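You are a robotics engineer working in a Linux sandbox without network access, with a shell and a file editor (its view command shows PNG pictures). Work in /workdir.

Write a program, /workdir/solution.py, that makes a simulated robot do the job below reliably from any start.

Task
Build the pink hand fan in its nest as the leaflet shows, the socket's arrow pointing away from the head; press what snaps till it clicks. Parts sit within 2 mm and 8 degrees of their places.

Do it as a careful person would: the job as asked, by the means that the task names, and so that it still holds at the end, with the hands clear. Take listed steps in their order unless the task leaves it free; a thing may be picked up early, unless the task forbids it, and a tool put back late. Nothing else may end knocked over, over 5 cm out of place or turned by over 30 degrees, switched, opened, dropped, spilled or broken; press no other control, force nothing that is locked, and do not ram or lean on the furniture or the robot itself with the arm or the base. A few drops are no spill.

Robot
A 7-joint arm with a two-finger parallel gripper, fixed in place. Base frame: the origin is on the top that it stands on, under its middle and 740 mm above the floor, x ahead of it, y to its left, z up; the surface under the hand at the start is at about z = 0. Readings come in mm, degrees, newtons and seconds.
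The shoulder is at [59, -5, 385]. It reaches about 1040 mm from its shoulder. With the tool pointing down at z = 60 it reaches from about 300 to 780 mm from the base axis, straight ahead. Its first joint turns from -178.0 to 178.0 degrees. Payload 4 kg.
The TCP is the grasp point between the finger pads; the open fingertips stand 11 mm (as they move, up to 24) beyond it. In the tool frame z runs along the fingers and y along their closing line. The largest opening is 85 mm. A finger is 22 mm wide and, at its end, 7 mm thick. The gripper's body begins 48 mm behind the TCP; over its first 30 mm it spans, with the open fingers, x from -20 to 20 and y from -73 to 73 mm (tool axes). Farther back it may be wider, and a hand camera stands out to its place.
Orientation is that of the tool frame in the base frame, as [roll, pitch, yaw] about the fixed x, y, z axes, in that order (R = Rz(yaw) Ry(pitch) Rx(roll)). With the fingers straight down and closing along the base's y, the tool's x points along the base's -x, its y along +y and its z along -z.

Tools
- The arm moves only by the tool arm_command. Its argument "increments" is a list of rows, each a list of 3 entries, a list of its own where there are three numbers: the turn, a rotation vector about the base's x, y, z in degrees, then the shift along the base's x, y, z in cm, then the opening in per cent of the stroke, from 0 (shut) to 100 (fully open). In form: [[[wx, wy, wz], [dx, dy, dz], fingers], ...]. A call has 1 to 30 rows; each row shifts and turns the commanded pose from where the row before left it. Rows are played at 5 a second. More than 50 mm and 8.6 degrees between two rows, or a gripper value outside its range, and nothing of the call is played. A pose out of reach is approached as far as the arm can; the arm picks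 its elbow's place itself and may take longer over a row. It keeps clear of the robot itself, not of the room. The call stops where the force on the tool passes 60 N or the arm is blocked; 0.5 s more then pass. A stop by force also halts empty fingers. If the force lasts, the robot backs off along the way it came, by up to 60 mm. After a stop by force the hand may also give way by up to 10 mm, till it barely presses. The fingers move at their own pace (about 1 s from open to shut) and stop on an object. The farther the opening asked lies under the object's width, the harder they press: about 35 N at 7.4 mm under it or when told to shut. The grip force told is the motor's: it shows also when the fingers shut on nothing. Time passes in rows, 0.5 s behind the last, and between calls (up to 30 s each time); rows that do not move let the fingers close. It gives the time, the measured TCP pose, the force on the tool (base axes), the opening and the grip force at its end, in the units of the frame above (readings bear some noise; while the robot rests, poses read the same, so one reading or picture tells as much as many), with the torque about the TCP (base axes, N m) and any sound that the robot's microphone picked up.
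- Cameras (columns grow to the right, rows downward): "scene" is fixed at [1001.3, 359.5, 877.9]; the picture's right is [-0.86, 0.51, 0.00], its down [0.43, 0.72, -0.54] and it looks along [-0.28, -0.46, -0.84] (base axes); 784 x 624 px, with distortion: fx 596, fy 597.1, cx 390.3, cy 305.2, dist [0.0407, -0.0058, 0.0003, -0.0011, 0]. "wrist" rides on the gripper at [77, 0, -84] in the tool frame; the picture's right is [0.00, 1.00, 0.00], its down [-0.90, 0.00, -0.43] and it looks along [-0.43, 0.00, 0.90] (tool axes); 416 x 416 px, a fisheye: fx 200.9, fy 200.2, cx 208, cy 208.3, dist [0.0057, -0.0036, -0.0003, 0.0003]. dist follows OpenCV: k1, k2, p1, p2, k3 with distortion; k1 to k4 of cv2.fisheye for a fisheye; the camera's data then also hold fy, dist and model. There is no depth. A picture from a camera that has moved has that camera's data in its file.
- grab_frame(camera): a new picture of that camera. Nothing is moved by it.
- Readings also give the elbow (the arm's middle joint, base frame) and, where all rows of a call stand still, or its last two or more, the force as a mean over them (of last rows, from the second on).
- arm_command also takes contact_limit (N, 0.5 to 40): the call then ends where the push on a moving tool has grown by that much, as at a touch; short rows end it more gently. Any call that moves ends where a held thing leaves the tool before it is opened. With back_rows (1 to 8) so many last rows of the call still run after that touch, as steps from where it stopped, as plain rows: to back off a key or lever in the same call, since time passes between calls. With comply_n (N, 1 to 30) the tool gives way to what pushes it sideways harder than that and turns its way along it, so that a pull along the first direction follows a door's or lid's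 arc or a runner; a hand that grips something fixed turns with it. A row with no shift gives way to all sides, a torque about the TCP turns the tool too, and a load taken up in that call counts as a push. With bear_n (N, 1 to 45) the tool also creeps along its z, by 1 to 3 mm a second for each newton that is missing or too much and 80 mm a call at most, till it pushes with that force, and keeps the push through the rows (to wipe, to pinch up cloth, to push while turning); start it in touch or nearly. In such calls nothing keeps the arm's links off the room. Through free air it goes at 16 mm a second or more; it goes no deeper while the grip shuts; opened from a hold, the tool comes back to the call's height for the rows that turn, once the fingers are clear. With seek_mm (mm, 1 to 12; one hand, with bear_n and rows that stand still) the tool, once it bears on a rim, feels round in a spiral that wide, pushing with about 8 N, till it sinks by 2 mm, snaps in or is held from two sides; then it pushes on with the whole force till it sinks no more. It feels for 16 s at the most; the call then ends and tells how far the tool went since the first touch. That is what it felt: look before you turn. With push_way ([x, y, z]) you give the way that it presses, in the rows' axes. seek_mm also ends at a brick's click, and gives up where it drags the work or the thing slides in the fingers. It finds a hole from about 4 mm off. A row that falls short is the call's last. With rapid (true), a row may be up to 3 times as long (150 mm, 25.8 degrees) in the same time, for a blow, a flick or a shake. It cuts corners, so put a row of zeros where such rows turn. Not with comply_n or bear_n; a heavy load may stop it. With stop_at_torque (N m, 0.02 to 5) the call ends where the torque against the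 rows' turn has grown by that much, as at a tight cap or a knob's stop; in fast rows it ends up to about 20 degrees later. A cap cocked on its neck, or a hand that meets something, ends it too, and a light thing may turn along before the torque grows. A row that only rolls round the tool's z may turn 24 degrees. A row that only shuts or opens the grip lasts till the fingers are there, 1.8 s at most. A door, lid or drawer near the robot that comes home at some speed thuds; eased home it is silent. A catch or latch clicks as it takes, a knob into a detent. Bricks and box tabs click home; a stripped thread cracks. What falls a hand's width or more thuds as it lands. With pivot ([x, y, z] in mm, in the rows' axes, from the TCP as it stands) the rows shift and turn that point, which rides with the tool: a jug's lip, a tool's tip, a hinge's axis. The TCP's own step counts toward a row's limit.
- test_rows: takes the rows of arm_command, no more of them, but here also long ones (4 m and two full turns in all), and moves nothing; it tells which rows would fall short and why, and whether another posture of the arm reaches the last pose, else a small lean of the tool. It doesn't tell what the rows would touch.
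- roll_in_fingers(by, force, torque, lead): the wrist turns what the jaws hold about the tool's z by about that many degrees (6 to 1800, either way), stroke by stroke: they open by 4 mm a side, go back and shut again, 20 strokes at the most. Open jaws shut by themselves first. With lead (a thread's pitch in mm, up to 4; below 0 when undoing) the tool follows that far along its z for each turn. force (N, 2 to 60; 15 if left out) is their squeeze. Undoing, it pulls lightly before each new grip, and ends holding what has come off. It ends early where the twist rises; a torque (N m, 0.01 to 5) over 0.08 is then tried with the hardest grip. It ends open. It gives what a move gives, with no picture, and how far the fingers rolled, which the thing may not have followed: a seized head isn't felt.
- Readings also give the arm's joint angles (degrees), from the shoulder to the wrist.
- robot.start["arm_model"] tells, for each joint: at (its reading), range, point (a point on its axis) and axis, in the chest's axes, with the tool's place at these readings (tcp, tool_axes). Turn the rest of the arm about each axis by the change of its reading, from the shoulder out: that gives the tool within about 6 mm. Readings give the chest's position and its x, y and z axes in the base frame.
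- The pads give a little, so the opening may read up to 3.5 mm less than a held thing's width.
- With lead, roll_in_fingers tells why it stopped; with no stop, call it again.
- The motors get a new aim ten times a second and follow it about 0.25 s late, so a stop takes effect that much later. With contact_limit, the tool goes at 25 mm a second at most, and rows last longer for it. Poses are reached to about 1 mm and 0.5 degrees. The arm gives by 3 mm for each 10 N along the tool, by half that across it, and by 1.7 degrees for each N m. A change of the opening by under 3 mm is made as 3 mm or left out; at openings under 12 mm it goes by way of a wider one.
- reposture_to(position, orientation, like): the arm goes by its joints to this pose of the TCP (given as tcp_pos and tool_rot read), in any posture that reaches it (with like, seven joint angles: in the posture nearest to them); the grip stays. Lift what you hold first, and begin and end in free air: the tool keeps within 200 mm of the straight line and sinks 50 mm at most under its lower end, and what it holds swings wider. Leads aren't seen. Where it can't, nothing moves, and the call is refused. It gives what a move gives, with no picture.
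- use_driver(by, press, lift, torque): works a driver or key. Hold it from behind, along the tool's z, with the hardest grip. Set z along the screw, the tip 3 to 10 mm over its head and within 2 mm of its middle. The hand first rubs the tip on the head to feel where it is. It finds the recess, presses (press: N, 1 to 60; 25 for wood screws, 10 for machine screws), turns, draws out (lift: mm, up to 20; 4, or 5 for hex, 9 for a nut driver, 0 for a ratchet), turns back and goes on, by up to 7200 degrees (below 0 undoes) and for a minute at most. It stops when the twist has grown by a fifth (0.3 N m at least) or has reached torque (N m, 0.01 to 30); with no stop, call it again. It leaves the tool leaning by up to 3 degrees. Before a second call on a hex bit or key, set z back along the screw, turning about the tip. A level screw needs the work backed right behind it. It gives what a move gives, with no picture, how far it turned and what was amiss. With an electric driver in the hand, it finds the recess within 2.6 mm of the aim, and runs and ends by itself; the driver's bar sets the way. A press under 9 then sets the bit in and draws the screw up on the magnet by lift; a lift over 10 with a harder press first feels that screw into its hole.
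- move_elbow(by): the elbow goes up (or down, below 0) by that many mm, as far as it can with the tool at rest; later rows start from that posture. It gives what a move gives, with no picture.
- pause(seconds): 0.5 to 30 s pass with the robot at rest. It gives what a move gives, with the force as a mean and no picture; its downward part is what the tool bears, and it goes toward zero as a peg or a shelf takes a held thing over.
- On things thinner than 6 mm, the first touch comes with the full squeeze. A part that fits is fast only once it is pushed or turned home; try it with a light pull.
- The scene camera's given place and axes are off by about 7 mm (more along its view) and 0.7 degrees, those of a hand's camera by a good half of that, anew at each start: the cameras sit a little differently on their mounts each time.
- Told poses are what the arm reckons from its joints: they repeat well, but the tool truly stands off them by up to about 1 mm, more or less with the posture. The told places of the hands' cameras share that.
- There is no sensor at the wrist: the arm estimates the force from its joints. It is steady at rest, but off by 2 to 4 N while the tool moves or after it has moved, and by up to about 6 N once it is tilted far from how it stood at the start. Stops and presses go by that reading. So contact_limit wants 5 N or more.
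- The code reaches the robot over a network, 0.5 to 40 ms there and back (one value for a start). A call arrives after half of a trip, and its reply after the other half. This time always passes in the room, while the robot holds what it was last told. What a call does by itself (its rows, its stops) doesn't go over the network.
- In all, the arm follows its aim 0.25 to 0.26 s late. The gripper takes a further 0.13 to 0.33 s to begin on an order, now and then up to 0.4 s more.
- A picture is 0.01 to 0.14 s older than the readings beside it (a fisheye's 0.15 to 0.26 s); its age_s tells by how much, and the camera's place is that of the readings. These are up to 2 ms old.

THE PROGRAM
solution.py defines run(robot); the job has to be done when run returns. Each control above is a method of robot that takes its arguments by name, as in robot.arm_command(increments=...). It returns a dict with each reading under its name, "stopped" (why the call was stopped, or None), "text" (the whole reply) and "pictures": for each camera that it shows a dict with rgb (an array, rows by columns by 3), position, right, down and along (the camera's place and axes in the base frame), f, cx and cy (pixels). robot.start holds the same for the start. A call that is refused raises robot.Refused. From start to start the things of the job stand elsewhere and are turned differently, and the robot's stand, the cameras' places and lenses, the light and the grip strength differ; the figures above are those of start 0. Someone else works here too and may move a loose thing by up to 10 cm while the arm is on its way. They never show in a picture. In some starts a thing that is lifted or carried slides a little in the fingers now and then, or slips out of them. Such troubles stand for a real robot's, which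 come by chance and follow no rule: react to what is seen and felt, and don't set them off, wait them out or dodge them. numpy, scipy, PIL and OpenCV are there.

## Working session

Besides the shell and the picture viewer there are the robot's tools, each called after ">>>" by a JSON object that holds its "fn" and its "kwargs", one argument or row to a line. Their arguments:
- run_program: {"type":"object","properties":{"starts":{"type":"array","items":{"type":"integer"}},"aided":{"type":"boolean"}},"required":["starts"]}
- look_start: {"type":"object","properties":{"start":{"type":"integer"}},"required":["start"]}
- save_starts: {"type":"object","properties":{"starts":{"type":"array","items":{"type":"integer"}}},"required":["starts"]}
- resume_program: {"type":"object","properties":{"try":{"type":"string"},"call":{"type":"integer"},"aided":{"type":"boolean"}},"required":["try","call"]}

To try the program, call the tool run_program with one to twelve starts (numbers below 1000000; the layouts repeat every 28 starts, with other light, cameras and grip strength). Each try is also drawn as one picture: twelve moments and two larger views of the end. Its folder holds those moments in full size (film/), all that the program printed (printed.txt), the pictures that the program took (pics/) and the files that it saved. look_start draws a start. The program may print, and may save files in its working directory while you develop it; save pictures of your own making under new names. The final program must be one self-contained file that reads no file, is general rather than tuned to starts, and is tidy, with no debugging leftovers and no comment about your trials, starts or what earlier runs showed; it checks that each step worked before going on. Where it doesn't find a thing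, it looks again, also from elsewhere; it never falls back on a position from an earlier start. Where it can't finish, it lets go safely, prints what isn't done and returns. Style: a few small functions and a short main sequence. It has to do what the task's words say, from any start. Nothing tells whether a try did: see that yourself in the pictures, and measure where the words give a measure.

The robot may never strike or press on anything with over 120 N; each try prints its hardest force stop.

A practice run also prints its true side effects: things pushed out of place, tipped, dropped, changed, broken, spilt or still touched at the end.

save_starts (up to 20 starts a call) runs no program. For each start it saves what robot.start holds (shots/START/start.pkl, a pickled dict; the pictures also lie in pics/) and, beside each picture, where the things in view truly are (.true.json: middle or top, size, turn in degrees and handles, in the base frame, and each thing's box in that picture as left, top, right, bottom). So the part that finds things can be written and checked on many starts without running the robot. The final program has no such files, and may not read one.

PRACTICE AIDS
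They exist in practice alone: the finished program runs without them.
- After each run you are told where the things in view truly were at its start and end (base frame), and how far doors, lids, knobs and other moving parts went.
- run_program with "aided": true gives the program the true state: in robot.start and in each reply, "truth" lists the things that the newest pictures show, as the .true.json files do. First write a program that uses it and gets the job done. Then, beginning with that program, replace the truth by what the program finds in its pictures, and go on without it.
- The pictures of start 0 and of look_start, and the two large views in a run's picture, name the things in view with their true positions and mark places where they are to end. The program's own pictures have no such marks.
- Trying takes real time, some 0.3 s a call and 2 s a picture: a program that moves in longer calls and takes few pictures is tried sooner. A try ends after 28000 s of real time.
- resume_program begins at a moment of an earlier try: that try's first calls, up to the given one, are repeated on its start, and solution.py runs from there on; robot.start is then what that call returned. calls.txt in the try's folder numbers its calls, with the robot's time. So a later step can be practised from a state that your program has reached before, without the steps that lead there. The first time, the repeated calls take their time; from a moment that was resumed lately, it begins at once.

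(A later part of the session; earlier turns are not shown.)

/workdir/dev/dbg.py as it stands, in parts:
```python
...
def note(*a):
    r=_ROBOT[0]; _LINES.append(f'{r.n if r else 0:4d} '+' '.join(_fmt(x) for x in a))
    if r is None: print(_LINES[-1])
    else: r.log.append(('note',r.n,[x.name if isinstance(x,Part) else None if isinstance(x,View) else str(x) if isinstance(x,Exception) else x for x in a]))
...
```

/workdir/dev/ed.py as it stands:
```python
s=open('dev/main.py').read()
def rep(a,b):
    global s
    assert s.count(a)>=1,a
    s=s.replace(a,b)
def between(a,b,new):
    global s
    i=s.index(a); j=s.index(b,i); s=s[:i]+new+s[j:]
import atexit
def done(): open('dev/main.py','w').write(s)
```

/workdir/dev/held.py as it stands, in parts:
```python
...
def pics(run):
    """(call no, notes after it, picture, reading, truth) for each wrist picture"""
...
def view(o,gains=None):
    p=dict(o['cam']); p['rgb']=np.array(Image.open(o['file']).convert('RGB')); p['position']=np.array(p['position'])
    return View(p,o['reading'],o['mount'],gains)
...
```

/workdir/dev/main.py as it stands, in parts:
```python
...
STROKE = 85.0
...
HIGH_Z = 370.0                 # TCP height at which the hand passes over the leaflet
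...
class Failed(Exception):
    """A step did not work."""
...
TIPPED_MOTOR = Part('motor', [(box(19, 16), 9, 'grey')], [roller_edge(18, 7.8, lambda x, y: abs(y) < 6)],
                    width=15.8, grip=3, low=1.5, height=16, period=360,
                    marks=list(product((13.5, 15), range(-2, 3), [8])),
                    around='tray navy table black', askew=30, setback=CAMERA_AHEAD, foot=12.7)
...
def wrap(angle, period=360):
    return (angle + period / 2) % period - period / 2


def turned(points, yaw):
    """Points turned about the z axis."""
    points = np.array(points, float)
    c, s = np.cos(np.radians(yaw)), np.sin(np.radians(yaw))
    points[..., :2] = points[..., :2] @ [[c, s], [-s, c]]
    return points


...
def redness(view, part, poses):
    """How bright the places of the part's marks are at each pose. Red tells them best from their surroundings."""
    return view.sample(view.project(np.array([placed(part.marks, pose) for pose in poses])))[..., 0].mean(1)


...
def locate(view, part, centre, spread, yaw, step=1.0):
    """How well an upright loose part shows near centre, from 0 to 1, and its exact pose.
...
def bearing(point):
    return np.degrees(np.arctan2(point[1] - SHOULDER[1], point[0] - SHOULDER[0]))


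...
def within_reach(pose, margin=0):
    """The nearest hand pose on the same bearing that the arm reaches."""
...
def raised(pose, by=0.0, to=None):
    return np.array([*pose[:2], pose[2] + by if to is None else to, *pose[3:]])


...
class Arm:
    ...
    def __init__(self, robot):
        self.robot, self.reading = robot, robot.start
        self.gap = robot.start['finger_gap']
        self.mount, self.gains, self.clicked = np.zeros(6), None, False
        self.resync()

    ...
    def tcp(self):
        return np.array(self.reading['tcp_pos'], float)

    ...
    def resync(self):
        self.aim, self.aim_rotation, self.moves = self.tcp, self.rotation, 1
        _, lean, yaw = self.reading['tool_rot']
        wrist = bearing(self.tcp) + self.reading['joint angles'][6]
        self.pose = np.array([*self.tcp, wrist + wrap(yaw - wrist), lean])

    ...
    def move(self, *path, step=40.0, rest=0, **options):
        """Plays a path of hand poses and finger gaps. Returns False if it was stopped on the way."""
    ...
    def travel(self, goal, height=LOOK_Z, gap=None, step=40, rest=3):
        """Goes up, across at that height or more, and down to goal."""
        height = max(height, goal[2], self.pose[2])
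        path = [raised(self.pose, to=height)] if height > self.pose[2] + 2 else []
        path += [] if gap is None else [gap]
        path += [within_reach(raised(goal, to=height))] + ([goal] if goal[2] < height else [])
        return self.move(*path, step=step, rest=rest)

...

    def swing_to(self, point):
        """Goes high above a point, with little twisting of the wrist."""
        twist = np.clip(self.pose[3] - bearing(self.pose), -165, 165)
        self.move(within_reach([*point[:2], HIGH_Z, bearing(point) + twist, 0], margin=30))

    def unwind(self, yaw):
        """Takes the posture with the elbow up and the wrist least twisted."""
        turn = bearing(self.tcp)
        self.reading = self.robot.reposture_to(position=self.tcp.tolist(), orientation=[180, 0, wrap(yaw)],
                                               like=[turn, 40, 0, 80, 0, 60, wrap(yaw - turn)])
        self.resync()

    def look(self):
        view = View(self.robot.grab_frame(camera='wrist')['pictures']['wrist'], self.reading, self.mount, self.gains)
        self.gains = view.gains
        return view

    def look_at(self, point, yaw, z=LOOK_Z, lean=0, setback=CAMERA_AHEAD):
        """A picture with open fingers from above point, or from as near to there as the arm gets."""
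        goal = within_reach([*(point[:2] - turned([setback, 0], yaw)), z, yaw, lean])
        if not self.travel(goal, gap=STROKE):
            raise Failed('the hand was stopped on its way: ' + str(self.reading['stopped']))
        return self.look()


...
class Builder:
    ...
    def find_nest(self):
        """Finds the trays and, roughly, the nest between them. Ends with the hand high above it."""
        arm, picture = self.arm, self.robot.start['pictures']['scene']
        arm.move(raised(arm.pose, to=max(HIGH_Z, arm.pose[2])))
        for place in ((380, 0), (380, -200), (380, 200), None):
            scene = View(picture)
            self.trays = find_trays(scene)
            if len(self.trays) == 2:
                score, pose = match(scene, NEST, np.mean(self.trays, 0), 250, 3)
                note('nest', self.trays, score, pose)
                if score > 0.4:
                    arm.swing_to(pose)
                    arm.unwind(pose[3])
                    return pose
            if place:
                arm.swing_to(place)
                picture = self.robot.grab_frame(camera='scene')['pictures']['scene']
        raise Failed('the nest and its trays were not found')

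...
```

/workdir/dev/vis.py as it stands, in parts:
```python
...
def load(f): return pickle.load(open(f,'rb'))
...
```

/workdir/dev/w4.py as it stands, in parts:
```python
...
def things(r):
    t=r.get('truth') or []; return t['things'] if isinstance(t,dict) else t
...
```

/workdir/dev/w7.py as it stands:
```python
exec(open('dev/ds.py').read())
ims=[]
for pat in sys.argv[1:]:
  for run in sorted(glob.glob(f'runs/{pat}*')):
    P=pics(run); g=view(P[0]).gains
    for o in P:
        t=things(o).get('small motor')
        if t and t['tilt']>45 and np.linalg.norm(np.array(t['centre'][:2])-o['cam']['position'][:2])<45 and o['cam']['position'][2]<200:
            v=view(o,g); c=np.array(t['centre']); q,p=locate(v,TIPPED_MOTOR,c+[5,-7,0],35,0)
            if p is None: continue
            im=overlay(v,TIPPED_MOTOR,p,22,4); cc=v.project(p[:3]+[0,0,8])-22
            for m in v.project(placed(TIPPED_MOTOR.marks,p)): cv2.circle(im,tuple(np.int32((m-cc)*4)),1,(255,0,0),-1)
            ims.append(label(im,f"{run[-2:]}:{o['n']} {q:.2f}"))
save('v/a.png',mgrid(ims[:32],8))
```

>>> {"fn": "run_program", "kwargs": {
  "starts": [4,9,22],
  "aided": true
}}

```text
start 4: the program ran to its end; ended at 296 s after 130 calls; force stops 0; side effects: none; picture: runs/034_start4/film.png
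truly, at the start (base frame, mm): ribbed handle shell middle [703.0, -137.0, 11.0], turned -173.0 degrees; charging socket block middle [812.0, -123.0, 14.0], turned -173.0 degrees; fan battery cell middle [463.0, -392.0, 9.0], turned 160.0 degrees; switch board middle [667.0, -210.0, 10.0], turned -173.0 degrees; head housing middle [228.0, -192.0, 31.0], turned -156.0 degrees; small motor middle [135.0, -216.0, 19.0], turned -156.0 degrees; front grille middle [291.0, -306.0, 8.0], turned -156.0 degrees; cell clip middle [736.0, -201.0, 11.0], turned -173.0 degrees; button cap middle [806.0, -193.0, 10.0], turned -173.0 degrees; loose impeller middle [173.0, -271.0, 12.0], turned -156.0 degrees; display cap middle [263.0, -247.0, 8.0], turned -156.0 degrees; front ring middle [210.0, -345.0, 9.0], turned -156.0 degrees; handle cover middle [744.0, -266.0, 13.0], turned -173.0 degrees; handle parts tray middle [736.0, -199.0, 7.0], turned -173.0 degrees
truly, at the end (base frame, mm): ribbed handle shell middle [703.0, -137.0, 11.0], turned -173.0 degrees; charging socket block middle [812.0, -123.0, 14.0], turned -173.0 degrees; fan battery cell middle [463.0, -392.0, 9.0], turned 160.0 degrees; switch board middle [667.0, -210.0, 10.0], turned -173.0 degrees; head housing middle [228.0, -192.0, 31.0], turned -156.0 degrees; small motor middle [332.0, -131.0, 8.0], turned 39.0 degrees; front grille middle [291.0, -306.0, 8.0], turned -156.0 degrees; cell clip middle [736.0, -201.0, 11.0], turned -173.0 degrees; button cap middle [806.0, -193.0, 10.0], turned -173.0 degrees; loose impeller middle [173.0, -271.0, 12.0], turned -156.0 degrees; display cap middle [263.0, -247.0, 8.0], turned -156.0 degrees; front ring middle [210.0, -345.0, 9.0], turned -156.0 degrees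; handle cover middle [744.0, -266.0, 13.0], turned -173.0 degrees; hand fan leaflet middle [451.0, -531.0, 133.0], turned 179.0 degrees; handle parts tray middle [736.0, -199.0, 7.0], turned -173.0 degrees; head parts tray middle [224.0, -265.0, 7.0], turned -156.0 degrees
found False [ 525. -103.    0.   55.]
then True [ 463. -333.    0.   55.]
the motor was not found
Traceback (most recent call last):
  File "solution.py", line 935, in run
    try: _run(r)
         ~~~~^^^
  File "solution.py", line 951, in _run
    b.stand_up(MOTOR,shape,pose); shape,pose=b.find(MOTOR)
    ~~~~~~~~~~^^^^^^^^^^^^^^^^^^
  File "solution.py", line 787, in stand_up
    self.fetch(shape, pose, place)
    ~~~~~~~~~~^^^^^^^^^^^^^^^^^^^^
  File "solution.py", line 780, in fetch
    self.set_down(part, self.grasp(part, pose, any_stance(part, pose), **options), place)
                        ~~~~~~~~~~^^^^^^^^^^^^^^^^^^^^^^^^^^^^^^^^^^^^^^^^^^^^^^^
  File "solution.py", line 728, in grasp
    raise Missed(f'the {part.name} could not be gripped')
<run_path>.Missed: the motor could not be gripped

start 9: the program ran to its end; ended at 261 s after 120 calls; force stops 0; side effects: none; picture: runs/034_start9/film.png
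truly, at the start (base frame, mm): ribbed handle shell middle [653.0, 274.0, 11.0], turned 136.0 degrees; charging socket block middle [732.0, 198.0, 14.0], turned 136.0 degrees; fan battery cell middle [334.0, 320.0, 9.0], turned 122.0 degrees; switch board middle [573.0, 256.0, 10.0], turned 136.0 degrees; head housing middle [405.0, 642.0, 31.0], turned 122.0 degrees; small motor middle [368.0, 730.0, 19.0], turned 122.0 degrees; front grille middle [302.0, 562.0, 8.0], turned 122.0 degrees; cell clip middle [624.0, 208.0, 11.0], turned 136.0 degrees; button cap middle [674.0, 160.0, 10.0], turned 136.0 degrees; loose impeller middle [319.0, 684.0, 12.0], turned 122.0 degrees; display cap middle [356.0, 598.0, 8.0], turned 122.0 degrees; front ring middle [251.0, 636.0, 9.0], turned 122.0 degrees; handle cover middle [579.0, 161.0, 13.0], turned 136.0 degrees; hand fan leaflet middle [213.0, 193.0, 133.0], turned 132.0 degrees; boxed wrist strap middle [-8.0, 410.0, 14.0], turned 135.0 degrees; boxed wrist strap middle [-43.0, 447.0, 14.0], turned 134.0 degrees
truly, at the end (base frame, mm): ribbed handle shell middle [653.0, 274.0, 11.0], turned 136.0 degrees; charging socket block middle [732.0, 198.0, 14.0], turned 136.0 degrees; fan battery cell middle [334.0, 320.0, 9.0], turned 122.0 degrees; switch board middle [573.0, 256.0, 10.0], turned 136.0 degrees; head housing middle [406.0, 663.0, 31.0], turned 124.0 degrees; small motor middle [386.0, 613.0, 12.0], turned -147.0 degrees; front grille middle [302.0, 562.0, 8.0], turned 122.0 degrees; cell clip middle [624.0, 208.0, 11.0], turned 136.0 degrees; button cap middle [674.0, 160.0, 10.0], turned 136.0 degrees; loose impeller middle [319.0, 684.0, 12.0], turned 122.0 degrees; display cap middle [356.0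, 598.0, 8.0], turned 122.0 degrees; front ring middle [251.0, 636.0, 9.0], turned 122.0 degrees; handle cover middle [579.0, 161.0, 13.0], turned 136.0 degrees; head parts tray middle [333.0, 635.0, 7.0], turned 122.0 degrees
found False [460. 568.   0. 293.]
then True [375. 240.   0. 293.]
found False [335. 421.   0. 357.]
then True [375. 241.   0. 357.]
found False [386. 616.   4. 304.]
the motor could not be gripped

start 22: the program ran to its end; ended at 208 s after 94 calls; force stops 0; side effects: none; picture: runs/034_start22/film.png
truly, at the start (base frame, mm): ribbed handle shell middle [628.0, -324.0, 11.0], turned 85.0 degrees; charging socket block middle [618.0, -433.0, 14.0], turned 85.0 degrees; fan battery cell middle [517.0, -23.0, 9.0], turned 79.0 degrees; switch board middle [564.0, -273.0, 10.0], turned 85.0 degrees; head housing middle [663.0, 156.0, 31.0], turned 63.0 degrees; small motor middle [719.0, 234.0, 19.0], turned 63.0 degrees; front grille middle [541.0, 204.0, 8.0], turned 63.0 degrees; cell clip middle [558.0, -342.0, 11.0], turned 85.0 degrees; button cap middle [551.0, -412.0, 10.0], turned 85.0 degrees; loose impeller middle [655.0, 252.0, 12.0], turned 63.0 degrees; display cap middle [600.0, 176.0, 8.0], turned 63.0 degrees; front ring middle [579.0, 286.0, 9.0], turned 63.0 degrees; handle cover middle [493.0, -336.0, 13.0], turned 85.0 degrees; head parts tray middle [619.0, 215.0, 7.0], turned 63.0 degrees; hand fan leaflet middle [288.0, -92.0, 133.0], turned 93.0 degrees; boxed wrist strap middle [284.0, 246.0, 14.0], turned 90.0 degrees
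truly, at the end (base frame, mm): ribbed handle shell middle [628.0, -324.0, 11.0], turned 85.0 degrees; charging socket block middle [618.0, -433.0, 14.0], turned 85.0 degrees; fan battery cell middle [517.0, -23.0, 9.0], turned 79.0 degrees; switch board middle [564.0, -273.0, 10.0], turned 85.0 degrees; head housing middle [663.0, 156.0, 31.0], turned 63.0 degrees; small motor middle [557.0, 91.0, 8.0], turned -28.0 degrees; front grille middle [541.0, 204.0, 8.0], turned 63.0 degrees; cell clip middle [558.0, -342.0, 11.0], turned 85.0 degrees; button cap middle [551.0, -412.0, 10.0], turned 85.0 degrees; loose impeller middle [655.0, 252.0, 12.0], turned 63.0 degrees; display cap middle [600.0, 176.0, 8.0], turned 63.0 degrees; front ring middle [579.0, 286.0, 9.0], turned 63.0 degrees; handle cover middle [493.0, -336.0, 13.0], turned 85.0 degrees; handle parts tray middle [561.0, -343.0, 7.0], turned 85.0 degrees; hand fan leaflet middle [288.0, -92.0, 133.0], turned 93.0 degrees; head parts tray middle [619.0, 215.0, 7.0], turned 63.0 degrees
found False [497.  37.   0. 178.]
the motor did not stay as it was laid
found False [557.  90.   0. 422.]
the hand was stopped on its way: None
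Traceback (most recent call last):
  File "solution.py", line 935, in run
    try: _run(r)
         ~~~~^^^
  File "solution.py", line 949, in _run
    shape,pose=b.find(MOTOR)
               ~~~~~~^^^^^^^
  File "solution.py", line 708, in find
    for shape, guess, need in self.guesses(part):
                              ~~~~~~~~~~~~^^^^^^
  File "solution.py", line 703, in guesses
    self.survey(z, turn)
    ~~~~~~~~~~~^^^^^^^^^
  File "solution.py", line 675, in survey
    self.overviews = [self.arm.look_at(place, yaw, z, setback=65) for place in places]
                      ~~~~~~~~~~~~~~~~^^^^^^^^^^^^^^^^^^^^^^^^^^^
  File "solution.py", line 622, in look_at
    raise Failed('the hand was stopped on its way: ' + str(self.reading['stopped']))
<run_path>.Failed: the hand was stopped on its way: None
```

```bash
cd /workdir && for s in 4 22; do echo == $s; grep -v candidate runs/034_start$s/log.txt | cut -c1-130 | tail -32; done; echo; grep -v candidate runs/034_start9/log.txt | tail -8 | cut -c1-130
```

```text
== 4
  96 REACH
  96 odd the hand was stopped on its way: None
  97 REACH
  97 odd the hand was stopped on its way: None
  98 REACH
  98 odd the hand was stopped on its way: None
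 106 REACH
 106 odd the hand was stopped on its way: None
 107 REACH
 107 odd the hand was stopped on its way: None
 108 REACH
 108 odd the hand was stopped on its way: None
 109 REACH
 109 odd the hand was stopped on its way: None
 110 REACH
 110 odd the hand was stopped on its way: None
 111 REACH
 111 odd the hand was stopped on its way: None
 112 REACH
 112 odd the hand was stopped on its way: None
 121 REACH
 121 odd the hand was stopped on its way: None
 122 REACH
 122 odd the hand was stopped on its way: None
 123 REACH
 123 odd the hand was stopped on its way: None
 125 fit motor 0.57 [466.9 -271.8 0.00 90.59] False
 127 free place [-19.61 -104.1 0.00] 57.97 47.31
 128 REACH
 129 REACH
 129 odd grasp motor [28.39 8.31 123.1] 27.60
cpu 16
== 22
   1 nest [614.4 224.9 553.5 -316.6] 0.64 [617.0 -84.85 0.00 90.00]
  13 calibrated [615.6 -112.9 0.00 89.99] [-0.25 -0.04 -0.29 -1.43 -2.13 -9.97] 0.99
  21 fit motor 0.93 [719.4 234.0 4.00 89.99] True
  24 grasp motor [-0.89 -0.36 0.15] 16.10 [-0.20 0.90 2.30]
  29 fit motor 0.83 [497.2 36.60 0.00 177.0] False
  31 fit motor 0.81 [497.0 36.60 0.00 178.0] False
  33 free place [31.97 166.0 0.00] 57.98 40.99
  36 grasp motor [0.21 0.90 0.25] 16.10 [-0.90 1.40 -0.90]
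  39 carried motor None 16.10
  44 fit motor 0.80 [451.6 -81.34 0.00 90.63] False
  46 fit motor 0.00 [684.3 245.6 0.00 0.00] True
  49 fit motor 0.38 [569.0 -271.9 4.00 177.2] False
  58 fit motor 0.85 [451.3 -81.54 0.00 271.2] False
  60 free place [96.02 -97.98 0.00] 50.00 36.28
  63 grasp motor [1.08 -0.16 0.05] 16.10 [-0.10 1.10 1.00]
  65 carried motor None 16.10
  70 fit motor 0.82 [712.6 -15.96 0.00 270.7] False
  73 grasp motor [-0.32 0.08 0.34] 15.60 [1.10 1.20 -0.40]
  75 carried motor None 15.60
  81 fit motor 0.93 [713.9 -14.02 0.00 271.2] True
  84 grasp motor [0.29 -0.38 0.05] 15.60 [-0.50 -0.60 1.10]
  89 fit motor 0.81 [557.0 89.66 0.00 421.9] False
  91 fit motor 0.77 [557.0 89.59 0.00 421.8] False
  92 REACH
  93 REACH
  93 odd the hand was stopped on its way: None
  94 REACH
cpu 9

 106 fit motor 0.92 [374.8 240.9 0.00 356.8] True
 109 grasp motor [-0.37 0.38 -0.25] 15.60 [1.40 -0.80 0.50]
 114 fit motor 0.84 [385.7 615.6 4.00 304.1] False
 116 free place [-35.50 179.6 0.00] 57.59 39.29
 119 STOP stopped in row 2: the held thing left the tool; the commanded pose is now the measured one
 119 grasp motor [0.05 3.37 12.45] 0.00 [0.70 1.40 1.40]
 119 odd grasp motor [0.05 3.37 12.45] 0.00
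cpu 10
```

```bash
cd /workdir && python - <<'EOF'
import pickle,numpy as np
for s,a,b in((22,84,95),(4,60,100)):
    L=pickle.load(open(f'runs/034_start{s}/log.pkl','rb')); k=0
    for l in L:
        if l[0]=='arm_command' and a<=l[1]<=b:
            r=l[3]; t=r['text']; print(l[1],r['tcp_pos'],r['tool_rot'],r['joint angles'],r['elbow'][2],'REACH' if 'out of reach' in t else '')
            if 'out of reach' in t and k<1: k+=1; print(t[:400])
print([j['range'] for j in pickle.load(open('shots/0/start.pkl','rb'))['arm_model']['joints']] if 0 else pickle.load(open('shots/0/start.pkl','rb'))['arm_model'])
EOF
python dev/w7.py 034
```

```text
84 [714.2, -14.4, 38.3] [-180.0, 0.1, -88.7] [11.2, 72.8, 33.0, 55.5, -36.8, 60.4, -68.8] 506.0 
85 [531.8, 60.8, 119.7] [-179.8, -10.0, 36.7] [-0.5, 41.8, -5.9, 109.6, -4.7, 20.5, 37.4] 699.1 
86 [531.8, 61.0, 69.8] [180.0, -44.9, 36.7] [-40.5, 68.8, -35.9, 130.2, 14.0, -34.6, 55.5] 539.9 
87 [531.8, 61.0, 69.8] [180.0, -44.9, 36.7] [-40.5, 68.8, -35.9, 130.1, 14.0, -34.6, 55.5] 539.9 
88 [543.0, 147.2, 89.5] [179.8, -0.1, -88.7] [-5.5, 57.7, -38.5, 93.2, -133.4, -46.5, 37.6] 613.0 
90 [592.8, 157.1, 89.4] [179.7, -0.2, -118.2] [-1.4, 60.1, -33.5, 81.6, -141.6, -50.4, 17.9] 598.1 
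92 [608.3, -89.7, 149.4] [-179.8, 0.0, 34.7] [-41.0, 88.6, -99.3, 80.0, -89.9, -99.4, 175.5] 401.1 REACH
time: 205.2
tcp_pos: [608.3, -89.7, 149.4]
tool_rot: [-179.8, 0.0, 34.7]
ft_force: [1.6, 0.5, -0.1]
moment: [-0.01, -0.09, 0.0]
finger_gap: 85.1
grasp_force: 0.1
joint angles: [-41.0, 88.6, -99.3, 80.0, -89.9, -99.4, 175.5]
elbow: [369.0, -285.1, 401.1]
out of reach, approached as far as the arm can: row 24 (row 24: joint 7 at its end (1 is at the shoulder); short by 5.0 mm and 3.0 degrees)
joints
93 [609.1, -91.3, 149.7] [-180.0, 0.0, 34.6] [-40.9, 89.0, -100.1, 80.0, -89.2, -100.1, 175.5] 397.8 REACH
94 [608.2, -89.0, 149.4] [-180.0, 0.1, 34.6] [-40.8, 89.0, -99.9, 80.2, -89.3, -100.1, 175.2] 398.0 REACH
60 [422.5, -396.2, 89.7] [180.0, 0.1, 55.5] [-41.2, 52.9, 11.0, 87.5, -13.2, 40.9, 113.5] 638.0 
62 [91.2, -278.5, 90.1] [180.0, 0.1, 55.5] [-83.6, 38.6, 0.1, 138.3, 0.5, 3.0, 138.7] 714.0 
64 [613.6, -275.5, 90.4] [180.0, 0.1, 55.5] [-18.8, 61.4, 16.7, 66.7, -17.9, 54.4, 93.1] 584.9 
66 [319.8, -340.0, 90.3] [180.0, 0.1, 55.5] [-45.5, 44.7, 10.4, 110.8, -16.6, 25.9, 123.4] 683.0 
68 [290.5, -296.5, 149.5] [-179.8, -0.2, -143.7] [-10.6, 48.4, 63.7, 121.0, -59.3, 51.0, -33.4] 660.1 
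69 [284.8, -289.1, 149.5] [-179.9, 0.1, 179.8] [-7.4, 52.4, 70.7, 122.8, -63.7, 56.5, -64.7] 637.1 
71 [576.7, -235.6, 150.2] [-179.9, 0.1, 179.9] [6.7, 66.0, 67.8, 80.4, -61.5, 74.1, -115.3] 550.9 
73 [749.2, -200.7, 149.7] [-179.9, 0.1, 179.9] [-6.4, 78.6, 64.6, 24.2, -62.2, 90.3, -152.0] 461.8 
75 [447.7, -377.2, 150.5] [-179.9, -0.2, 33.3] [-27.1, 49.8, 30.8, 86.0, -29.8, 52.6, 100.6] 654.0 
76 [416.4, -395.6, 90.1] [-180.0, 0.0, 55.3] [-35.0, 53.7, 22.5, 88.9, -27.0, 42.9, 124.6] 631.9 
78 [462.0, -332.4, 59.0] [-180.0, 0.0, 55.3] [-26.8, 56.1, 21.5, 91.4, -29.4, 38.2, 118.5] 618.0 
79 [461.8, -332.6, 38.3] [-180.0, -0.1, 55.3] [-27.7, 58.3, 20.2, 91.2, -30.0, 36.0, 119.0] 603.9 
80 [461.8, -332.6, 38.4] [-180.0, 0.0, 55.3] [-27.7, 58.3, 20.2, 91.2, -30.0, 36.0, 119.0] 603.9 
81 [344.4, -145.6, 120.5] [179.8, -10.1, -58.0] [-1.1, 35.3, 27.2, 139.4, -89.5, 9.3, 53.6] 727.0 
82 [345.1, -145.5, 109.7] [180.0, -16.8, -58.0] [7.5, 40.6, 33.0, 144.9, -144.4, 16.8, 102.9] 702.1 REACH
time: 187.3
tcp_pos: [345.1, -145.5, 109.7]
tool_rot: [180.0, -16.8, -58.0]
ft_force: [2.1, 2.5, -0.1]
moment: [-0.42, 0.26, -0.31]
finger_gap: 16.1
grasp_force: 40.3
joint angles: [7.5, 40.6, 33.0, 144.9, -144.4, 16.8, 102.9]
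elbow: [334.9, 30.0, 702.1]
out of reach, approached as far as the arm can: row 2 (row 2: joint 4 at its end (1 is at the shoulder); short by 10.0 mm and 7.0 degrees)
joints
83 [345.1, -145.5, 109.6] [180.0, -16.8, -58.0] [7.5, 40.6, 33.0, 144.9, -144.3, 16.8, 102.8] 702.1 
84 [310.9, -204.5, 110.3] [179.8, -2.6, 38.9] [-81.6, 108.5, -113.9, 129.4, -89.4, -117.3, 175.3] 257.1 REACH
85 [310.9, -204.4, 110.2] [179.7, -2.5, 38.9] [-81.5, 108.4, -113.8, 129.4, -89.4, -117.2, 175.2] 257.9 REACH
86 [312.4, -204.9, 110.4] [179.7, -2.5, 38.9] [-81.4, 108.3, -113.8, 129.1, -89.4, -117.2, 175.4] 259.2 REACH
87 [312.2, -204.8, 110.3] [179.8, -2.5, 38.9] [-81.4, 108.3, -113.8, 129.2, -89.4, -117.2, 175.4] 257.9 REACH
88 [286.9, -283.1, 150.8] [-179.9, -0.2, -165.7] [-97.0, 75.4, -89.3, 120.1, -102.3, -82.5, -7.9] 496.9 
89 [285.5, -289.4, 150.1] [-179.6, 0.0, 179.7] [-97.7, 74.6, -88.3, 119.7, -102.3, -81.1, -21.2] 502.9 
91 [576.9, -235.6, 149.9] [179.9, 0.0, 179.7] [-55.6, 77.7, -81.9, 77.0, -104.0, -85.1, -20.2] 480.0 
93 [749.7, -200.1, 149.9] [179.9, 0.0, 179.7] [-24.0, 83.3, -79.0, 20.3, -102.7, -92.5, 3.8] 439.8 
95 [500.5, -195.5, 149.7] [-179.6, 0.1, 31.2] [-59.1, 96.3, -109.7, 96.5, -86.1, -110.2, 175.5] 345.1 REACH
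96 [500.6, -195.7, 149.9] [-179.6, 0.1, 31.1] [-59.1, 96.3, -109.7, 96.5, -86.1, -110.2, 175.5] 345.1 REACH
97 [499.3, -196.5, 149.6] [-179.7, 0.1, 31.1] [-59.8, 95.0, -107.9, 96.7, -87.3, -108.5, 175.4] 354.2 REACH
98 [497.8, -196.6, 149.7] [-179.6, 0.1, 31.1] [-60.4, 93.8, -106.3, 96.9, -88.4, -106.8, 175.4] 363.0 REACH
99 [280.3, -261.8, 189.8] [179.7, 0.1, -155.1] [-98.2, 67.4, -91.0, 121.7, -110.3, -79.1, 3.2] 551.9 
100 [280.4, -261.7, 189.8] [179.6, 0.1, -155.1] [-98.2, 67.4, -91.0, 121.7, -110.3, -79.1, 3.2] 551.9 
{'at': [-10.32, 28.64, 28.19, 82.96, -13.82, 71.82, -140.19], 'range': [[-175.0, 175.0], [-126.0, 126.0], [-175.0, 175.0], [2.0, 145.0], [-175.0, 175.0], [-117.0, 117.0], [-175.0, 175.0]], 'point': [[60.0, 0.0, -128.3], [59.0, -5.3, 0.0], [157.1, -29.6, 184.7], [259.9, -42.6, 367.9], [415.5, -164.6, 301.5], [492.8, -229.0, 268.5], [493.1, -228.8, 101.0]], 'axis': [[0.0, 0.0, 1.0], [0.1791, 0.9838, 0.0], [-0.4715, 0.0858, -0.8777], [0.5658, 0.7929, -0.2264], [-0.7292, 0.6093, 0.3116], [0.6413, 0.7673, 0.0006], [-0.0007, -0.0002, 1.0]], 'slides': [False, False, False, False, False, False, False], 'tcp': [493.2, -228.8, -41.0], 'tool_axes': [[-1.0, 0.0014, -0.0007], [0.0014, 1.0, 0.0002], [0.0007, 0.0002, -1.0]]}
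```

View /workdir/v/a.png

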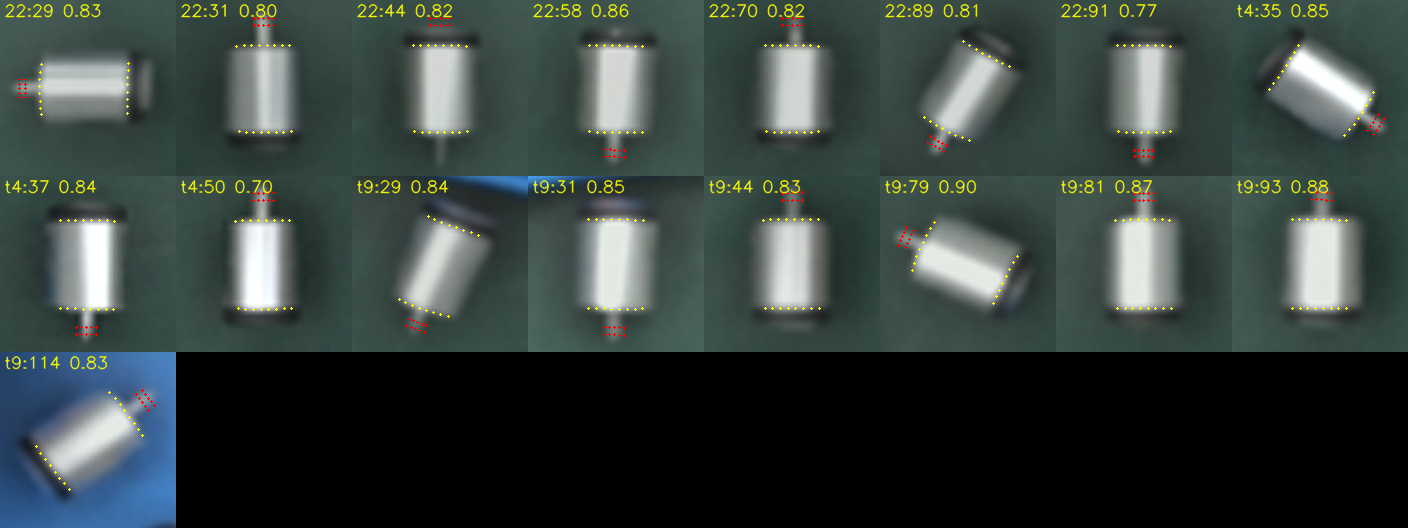

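```bash
cd /workdir && python - <<'EOF'
import pickle,numpy as np,glob
for f in sorted(glob.glob('runs/03[013]*/log.pkl')):
    J=np.array([l[3]['joint angles'] for l in pickle.load(open(f,'rb')) if l[0]=='arm_command'][3:])
    print(f[5:-8],'j6min',J[:,5].min(),'j7',abs(J[:,6]).max(),'j5',abs(J[:,4]).max(),end=' | ')
EOF
cat > dev/w8.py <<'EOF'
exec(open('dev/ds.py').read())
C=[]
for run in sorted(glob.glob('runs/03[0124]*')+glob.glob('runs/027_start15')):
    P=pics(run); g=view(P[0]).gains
    for o in P:
        t=things(o).get('small motor')
        if t and t['tilt']>45 and np.linalg.norm(np.array(t['centre'][:2])-o['cam']['position'][:2])<45 and o['cam']['position'][2]<200:
            v=view(o,g); c=np.array(t['centre']); q,p=locate(v,TIPPED_MOTOR,c+[5,-7,0],35,0)
            if p is None or q<.5: continue
            if turned(c[:2]-p[:2],-p[3])[0]<0: p[3]+=180
            C.append((run,o['n'],v,p,turned(c[:2]-p[:2],-p[3])[0]))
print([(r[-2:],n,round(d,1)) for r,n,v,p,d in C])
for xs,ys in (((13.5,15),range(-2,3)),((10.5,11.5,14.5),(-1,0,1)),((10.5,11),(-1,0,1)),((10.5,15.5),(-1,0,1)),((10.5,14.5,15.5),(-.7,0,.7)),((11,14.5),(0,))):
    TIPPED_MOTOR.marks=list(product(xs,ys,[8]))
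    r=[np.divide(*redness(v,TIPPED_MOTOR,[p,p+[0,0,0,180]])) for _,_,v,p,_ in C]
    print(xs,ys,np.round(sorted(r),2)[:9])
EOF
python dev/w8.py
```

```text
030_start17 j6min 34.5 j7 144.9 j5 24.2 | 030_start18 j6min 30.4 j7 145.1 j5 31.9 | 030_start19 j6min 27.1 j7 132.2 j5 31.0 | 030_start20 j6min 26.1 j7 133.3 j5 30.4 | 030_start21 j6min 28.7 j7 134.5 j5 26.2 | 030_start22 j6min 22.3 j7 133.9 j5 26.7 | 030_start23 j6min 23.1 j7 132.0 j5 30.2 | 030_start24 j6min 16.3 j7 129.1 j5 25.8 | 030_start25 j6min 27.2 j7 140.6 j5 22.5 | 030_start26 j6min 22.3 j7 139.7 j5 25.9 | 030_start27 j6min 24.7 j7 133.4 j5 21.6 | 031_start15 j6min 22.8 j7 139.6 j5 27.1 | 031_start17 j6min 33.9 j7 145.0 j5 24.2 | 031_start25 j6min 20.6 j7 140.9 j5 24.9 | 031_start5 j6min 20.9 j7 141.3 j5 31.1 | 033_start0 j6min 22.3 j7 141.4 j5 30.2 | 033_start10 j6min 13.6 j7 124.3 j5 25.6 | 033_start11 j6min 27.9 j7 140.0 j5 61.6 | 033_start12 j6min 29.3 j7 136.0 j5 23.2 | 033_start13 j6min 29.9 j7 136.1 j5 36.5 | 033_start16 j6min 33.4 j7 133.1 j5 30.1 | 033_start2 j6min 13.3 j7 127.9 j5 24.3 | 033_start3 j6min 29.7 j7 140.8 j5 24.7 | 033_start4 j6min -9.4 j7 161.1 j5 68.4 | 033_start6 j6min 28.9 j7 137.2 j5 38.0 | 033_start7 j6min 26.2 j7 132.4 j5 30.6 | 033_start9 j6min 16.0 j7 124.9 j5 32.1 | [('15', 182, np.float64(1.3)), ('15', 198, np.float64(1.6)), ('17', 215, np.float64(2.5)), ('17', 235, np.float64(2.6)), ('17', 158, np.float64(2.7)), ('17', 176, np.float64(3.1)), ('t4', 35, np.float64(2.1)), ('t4', 98, np.float64(1.8)), ('t4', 144, np.float64(2.1)), ('t9', 29, np.float64(2.1)), ('t9', 94, np.float64(2.6)), ('t9', 117, np.float64(1.2)), ('22', 29, np.float64(2.2)), ('22', 31, np.float64(1.9)), ('22', 44, np.float64(1.6)), ('22', 58, np.float64(1.4)), ('22', 70, np.float64(3.0)), ('22', 89, np.float64(1.2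)), ('22', 91, np.float64(1.3)), ('t4', 35, np.float64(1.8)), ('t4', 37, np.float64(2.1)), ('t4', 50, np.float64(2.2)), ('t9', 29, np.float64(1.5)), ('t9', 31, np.float64(1.5)), ('t9', 44, np.float64(2.0)), ('t9', 79, np.float64(1.8)), ('t9', 81, np.float64(1.9)), ('t9', 93, np.float64(1.9)), ('t9', 114, np.float64(2.1))]
(13.5, 15) range(-2, 3) [0.89 1.16 1.24 1.3  1.35 1.37 1.44 1.48 1.5 ]
(10.5, 11.5, 14.5) (-1, 0, 1) [1.23 1.26 1.35 1.47 1.49 1.56 1.61 1.62 1.69]
(10.5, 11) (-1, 0, 1) [1.18 1.27 1.39 1.45 1.55 1.6  1.65 1.66 1.71]
(10.5, 15.5) (-1, 0, 1) [1.39 1.45 1.49 1.49 1.62 1.65 1.66 1.66 1.7 ]
(10.5, 14.5, 15.5) (-0.7, 0, 0.7) [1.36 1.61 1.65 1.66 1.76 1.76 1.85 1.85 1.86]
(11, 14.5) (0,) [1.33 1.55 1.55 1.57 1.77 1.82 1.92 1.92 2.  ]
```

```bash
cd /workdir && cat > /tmp/e4.py <<'EOF'
exec(open('dev/ed.py').read())
rep("marks=list(product((13.5, 15), range(-2, 3), [8])),","marks=list(product((10.5, 14.5, 15.5), (-0.7, 0, 0.7), [8])),")
between("    def swing_to(self","    def look(self",'''    def swing_to(self, point):
        """Goes high above a point, with little twisting of the wrist."""
        self.move(within_reach(raised(self.pose, to=max(HIGH_Z, self.pose[2]))))
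        twist = np.clip(self.pose[3] - bearing(self.pose), -165, 165)
        self.move(within_reach([*point[:2], HIGH_Z, bearing(point) + twist, 0], margin=30))

    def unwind(self):
        """Takes the posture with the elbow up and the wrist least twisted, high above its home."""
        self.swing_to(self.home)
        yaw, turn = self.home[3], bearing(self.tcp)
        self.reading = self.robot.reposture_to(position=self.tcp.tolist(), orientation=[180, 0, wrap(yaw)],
                                               like=[turn, 40, 0, 80, 0, 60, wrap(yaw - turn)])
        self.resync()

''')
rep("""        if not self.travel(goal, gap=STROKE):
            raise Failed('the hand was stopped on its way: ' + str(self.reading['stopped']))
""","""        flipped = abs(self.reading['joint angles'][4]) > 100
        if flipped or not self.travel(goal, gap=STROKE):
            note('odd unwind', flipped)
            self.unwind()
            if not self.travel(goal, gap=STROKE):
                raise Failed('the hand did not get to where it should look from')
""")
rep("        self.mount, self.gains, self.clicked = np.zeros(6), None, False\n","        self.mount, self.gains, self.home, self.clicked = np.zeros(6), None, None, False\n")
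rep("""                    arm.swing_to(pose)
                    arm.unwind(pose[3])
""","""                    arm.home = pose
                    arm.unwind()
""")
rep("        arm.move(raised(arm.pose, to=max(HIGH_Z, arm.pose[2])))\n        for place in","        for place in")
done()
EOF
python /tmp/e4.py; sed -n '/def travel/,/def touch/p' dev/main.py; grep -n "within_reach(raised(self.pose" dev/main.py; python - <<'EOF'
import pickle,glob,numpy as np
print([tuple(np.round(pickle.load(open(f,'rb'))['tcp_pos']).astype(int).tolist()) for f in sorted(glob.glob('shots/*/start.pkl'))])
EOF
```

```text
    def travel(self, goal, height=LOOK_Z, gap=None, step=40, rest=3):
        """Goes up, across at that height or more, and down to goal."""
        height = max(height, goal[2], self.pose[2])
        path = [raised(self.pose, to=height)] if height > self.pose[2] + 2 else []
        path += [] if gap is None else [gap]
        path += [within_reach(raised(goal, to=height))] + ([goal] if goal[2] < height else [])
        return self.move(*path, step=step, rest=rest)

    def touch(self, goal, force=7):
603:        self.move(within_reach(raised(self.pose, to=max(HIGH_Z, self.pose[2]))))
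[(493, -229, 344), (494, -227, 346), (542, 44, 327), (368, -366, 255), (538, 71, 339), (346, -316, 297), (426, 88, 289), (490, 276, 311), (459, 110, 282), (524, 133, 341), (543, -182, 251), (466, 278, 284), (537, -32, 355), (338, 312, 271), (486, -214, 350), (543, 38, 287), (418, 347, 292), (543, -12, 344), (519, -161, 280), (515, -172, 280), (475, -264, 333), (346, -419, 308), (388, 189, 322), (477, 219, 339), (461, -288, 356), (528, 132, 286), (538, -78, 276), (535, 278, 259), (330, -321, 255), (469, -274, 346), (523, -148, 307), (132, 406, 339)]
```

```bash
cd /workdir && cat dev/main.py dev/dbg.py > solution.py && python -c "import solution"
```

```text
(no output)
```

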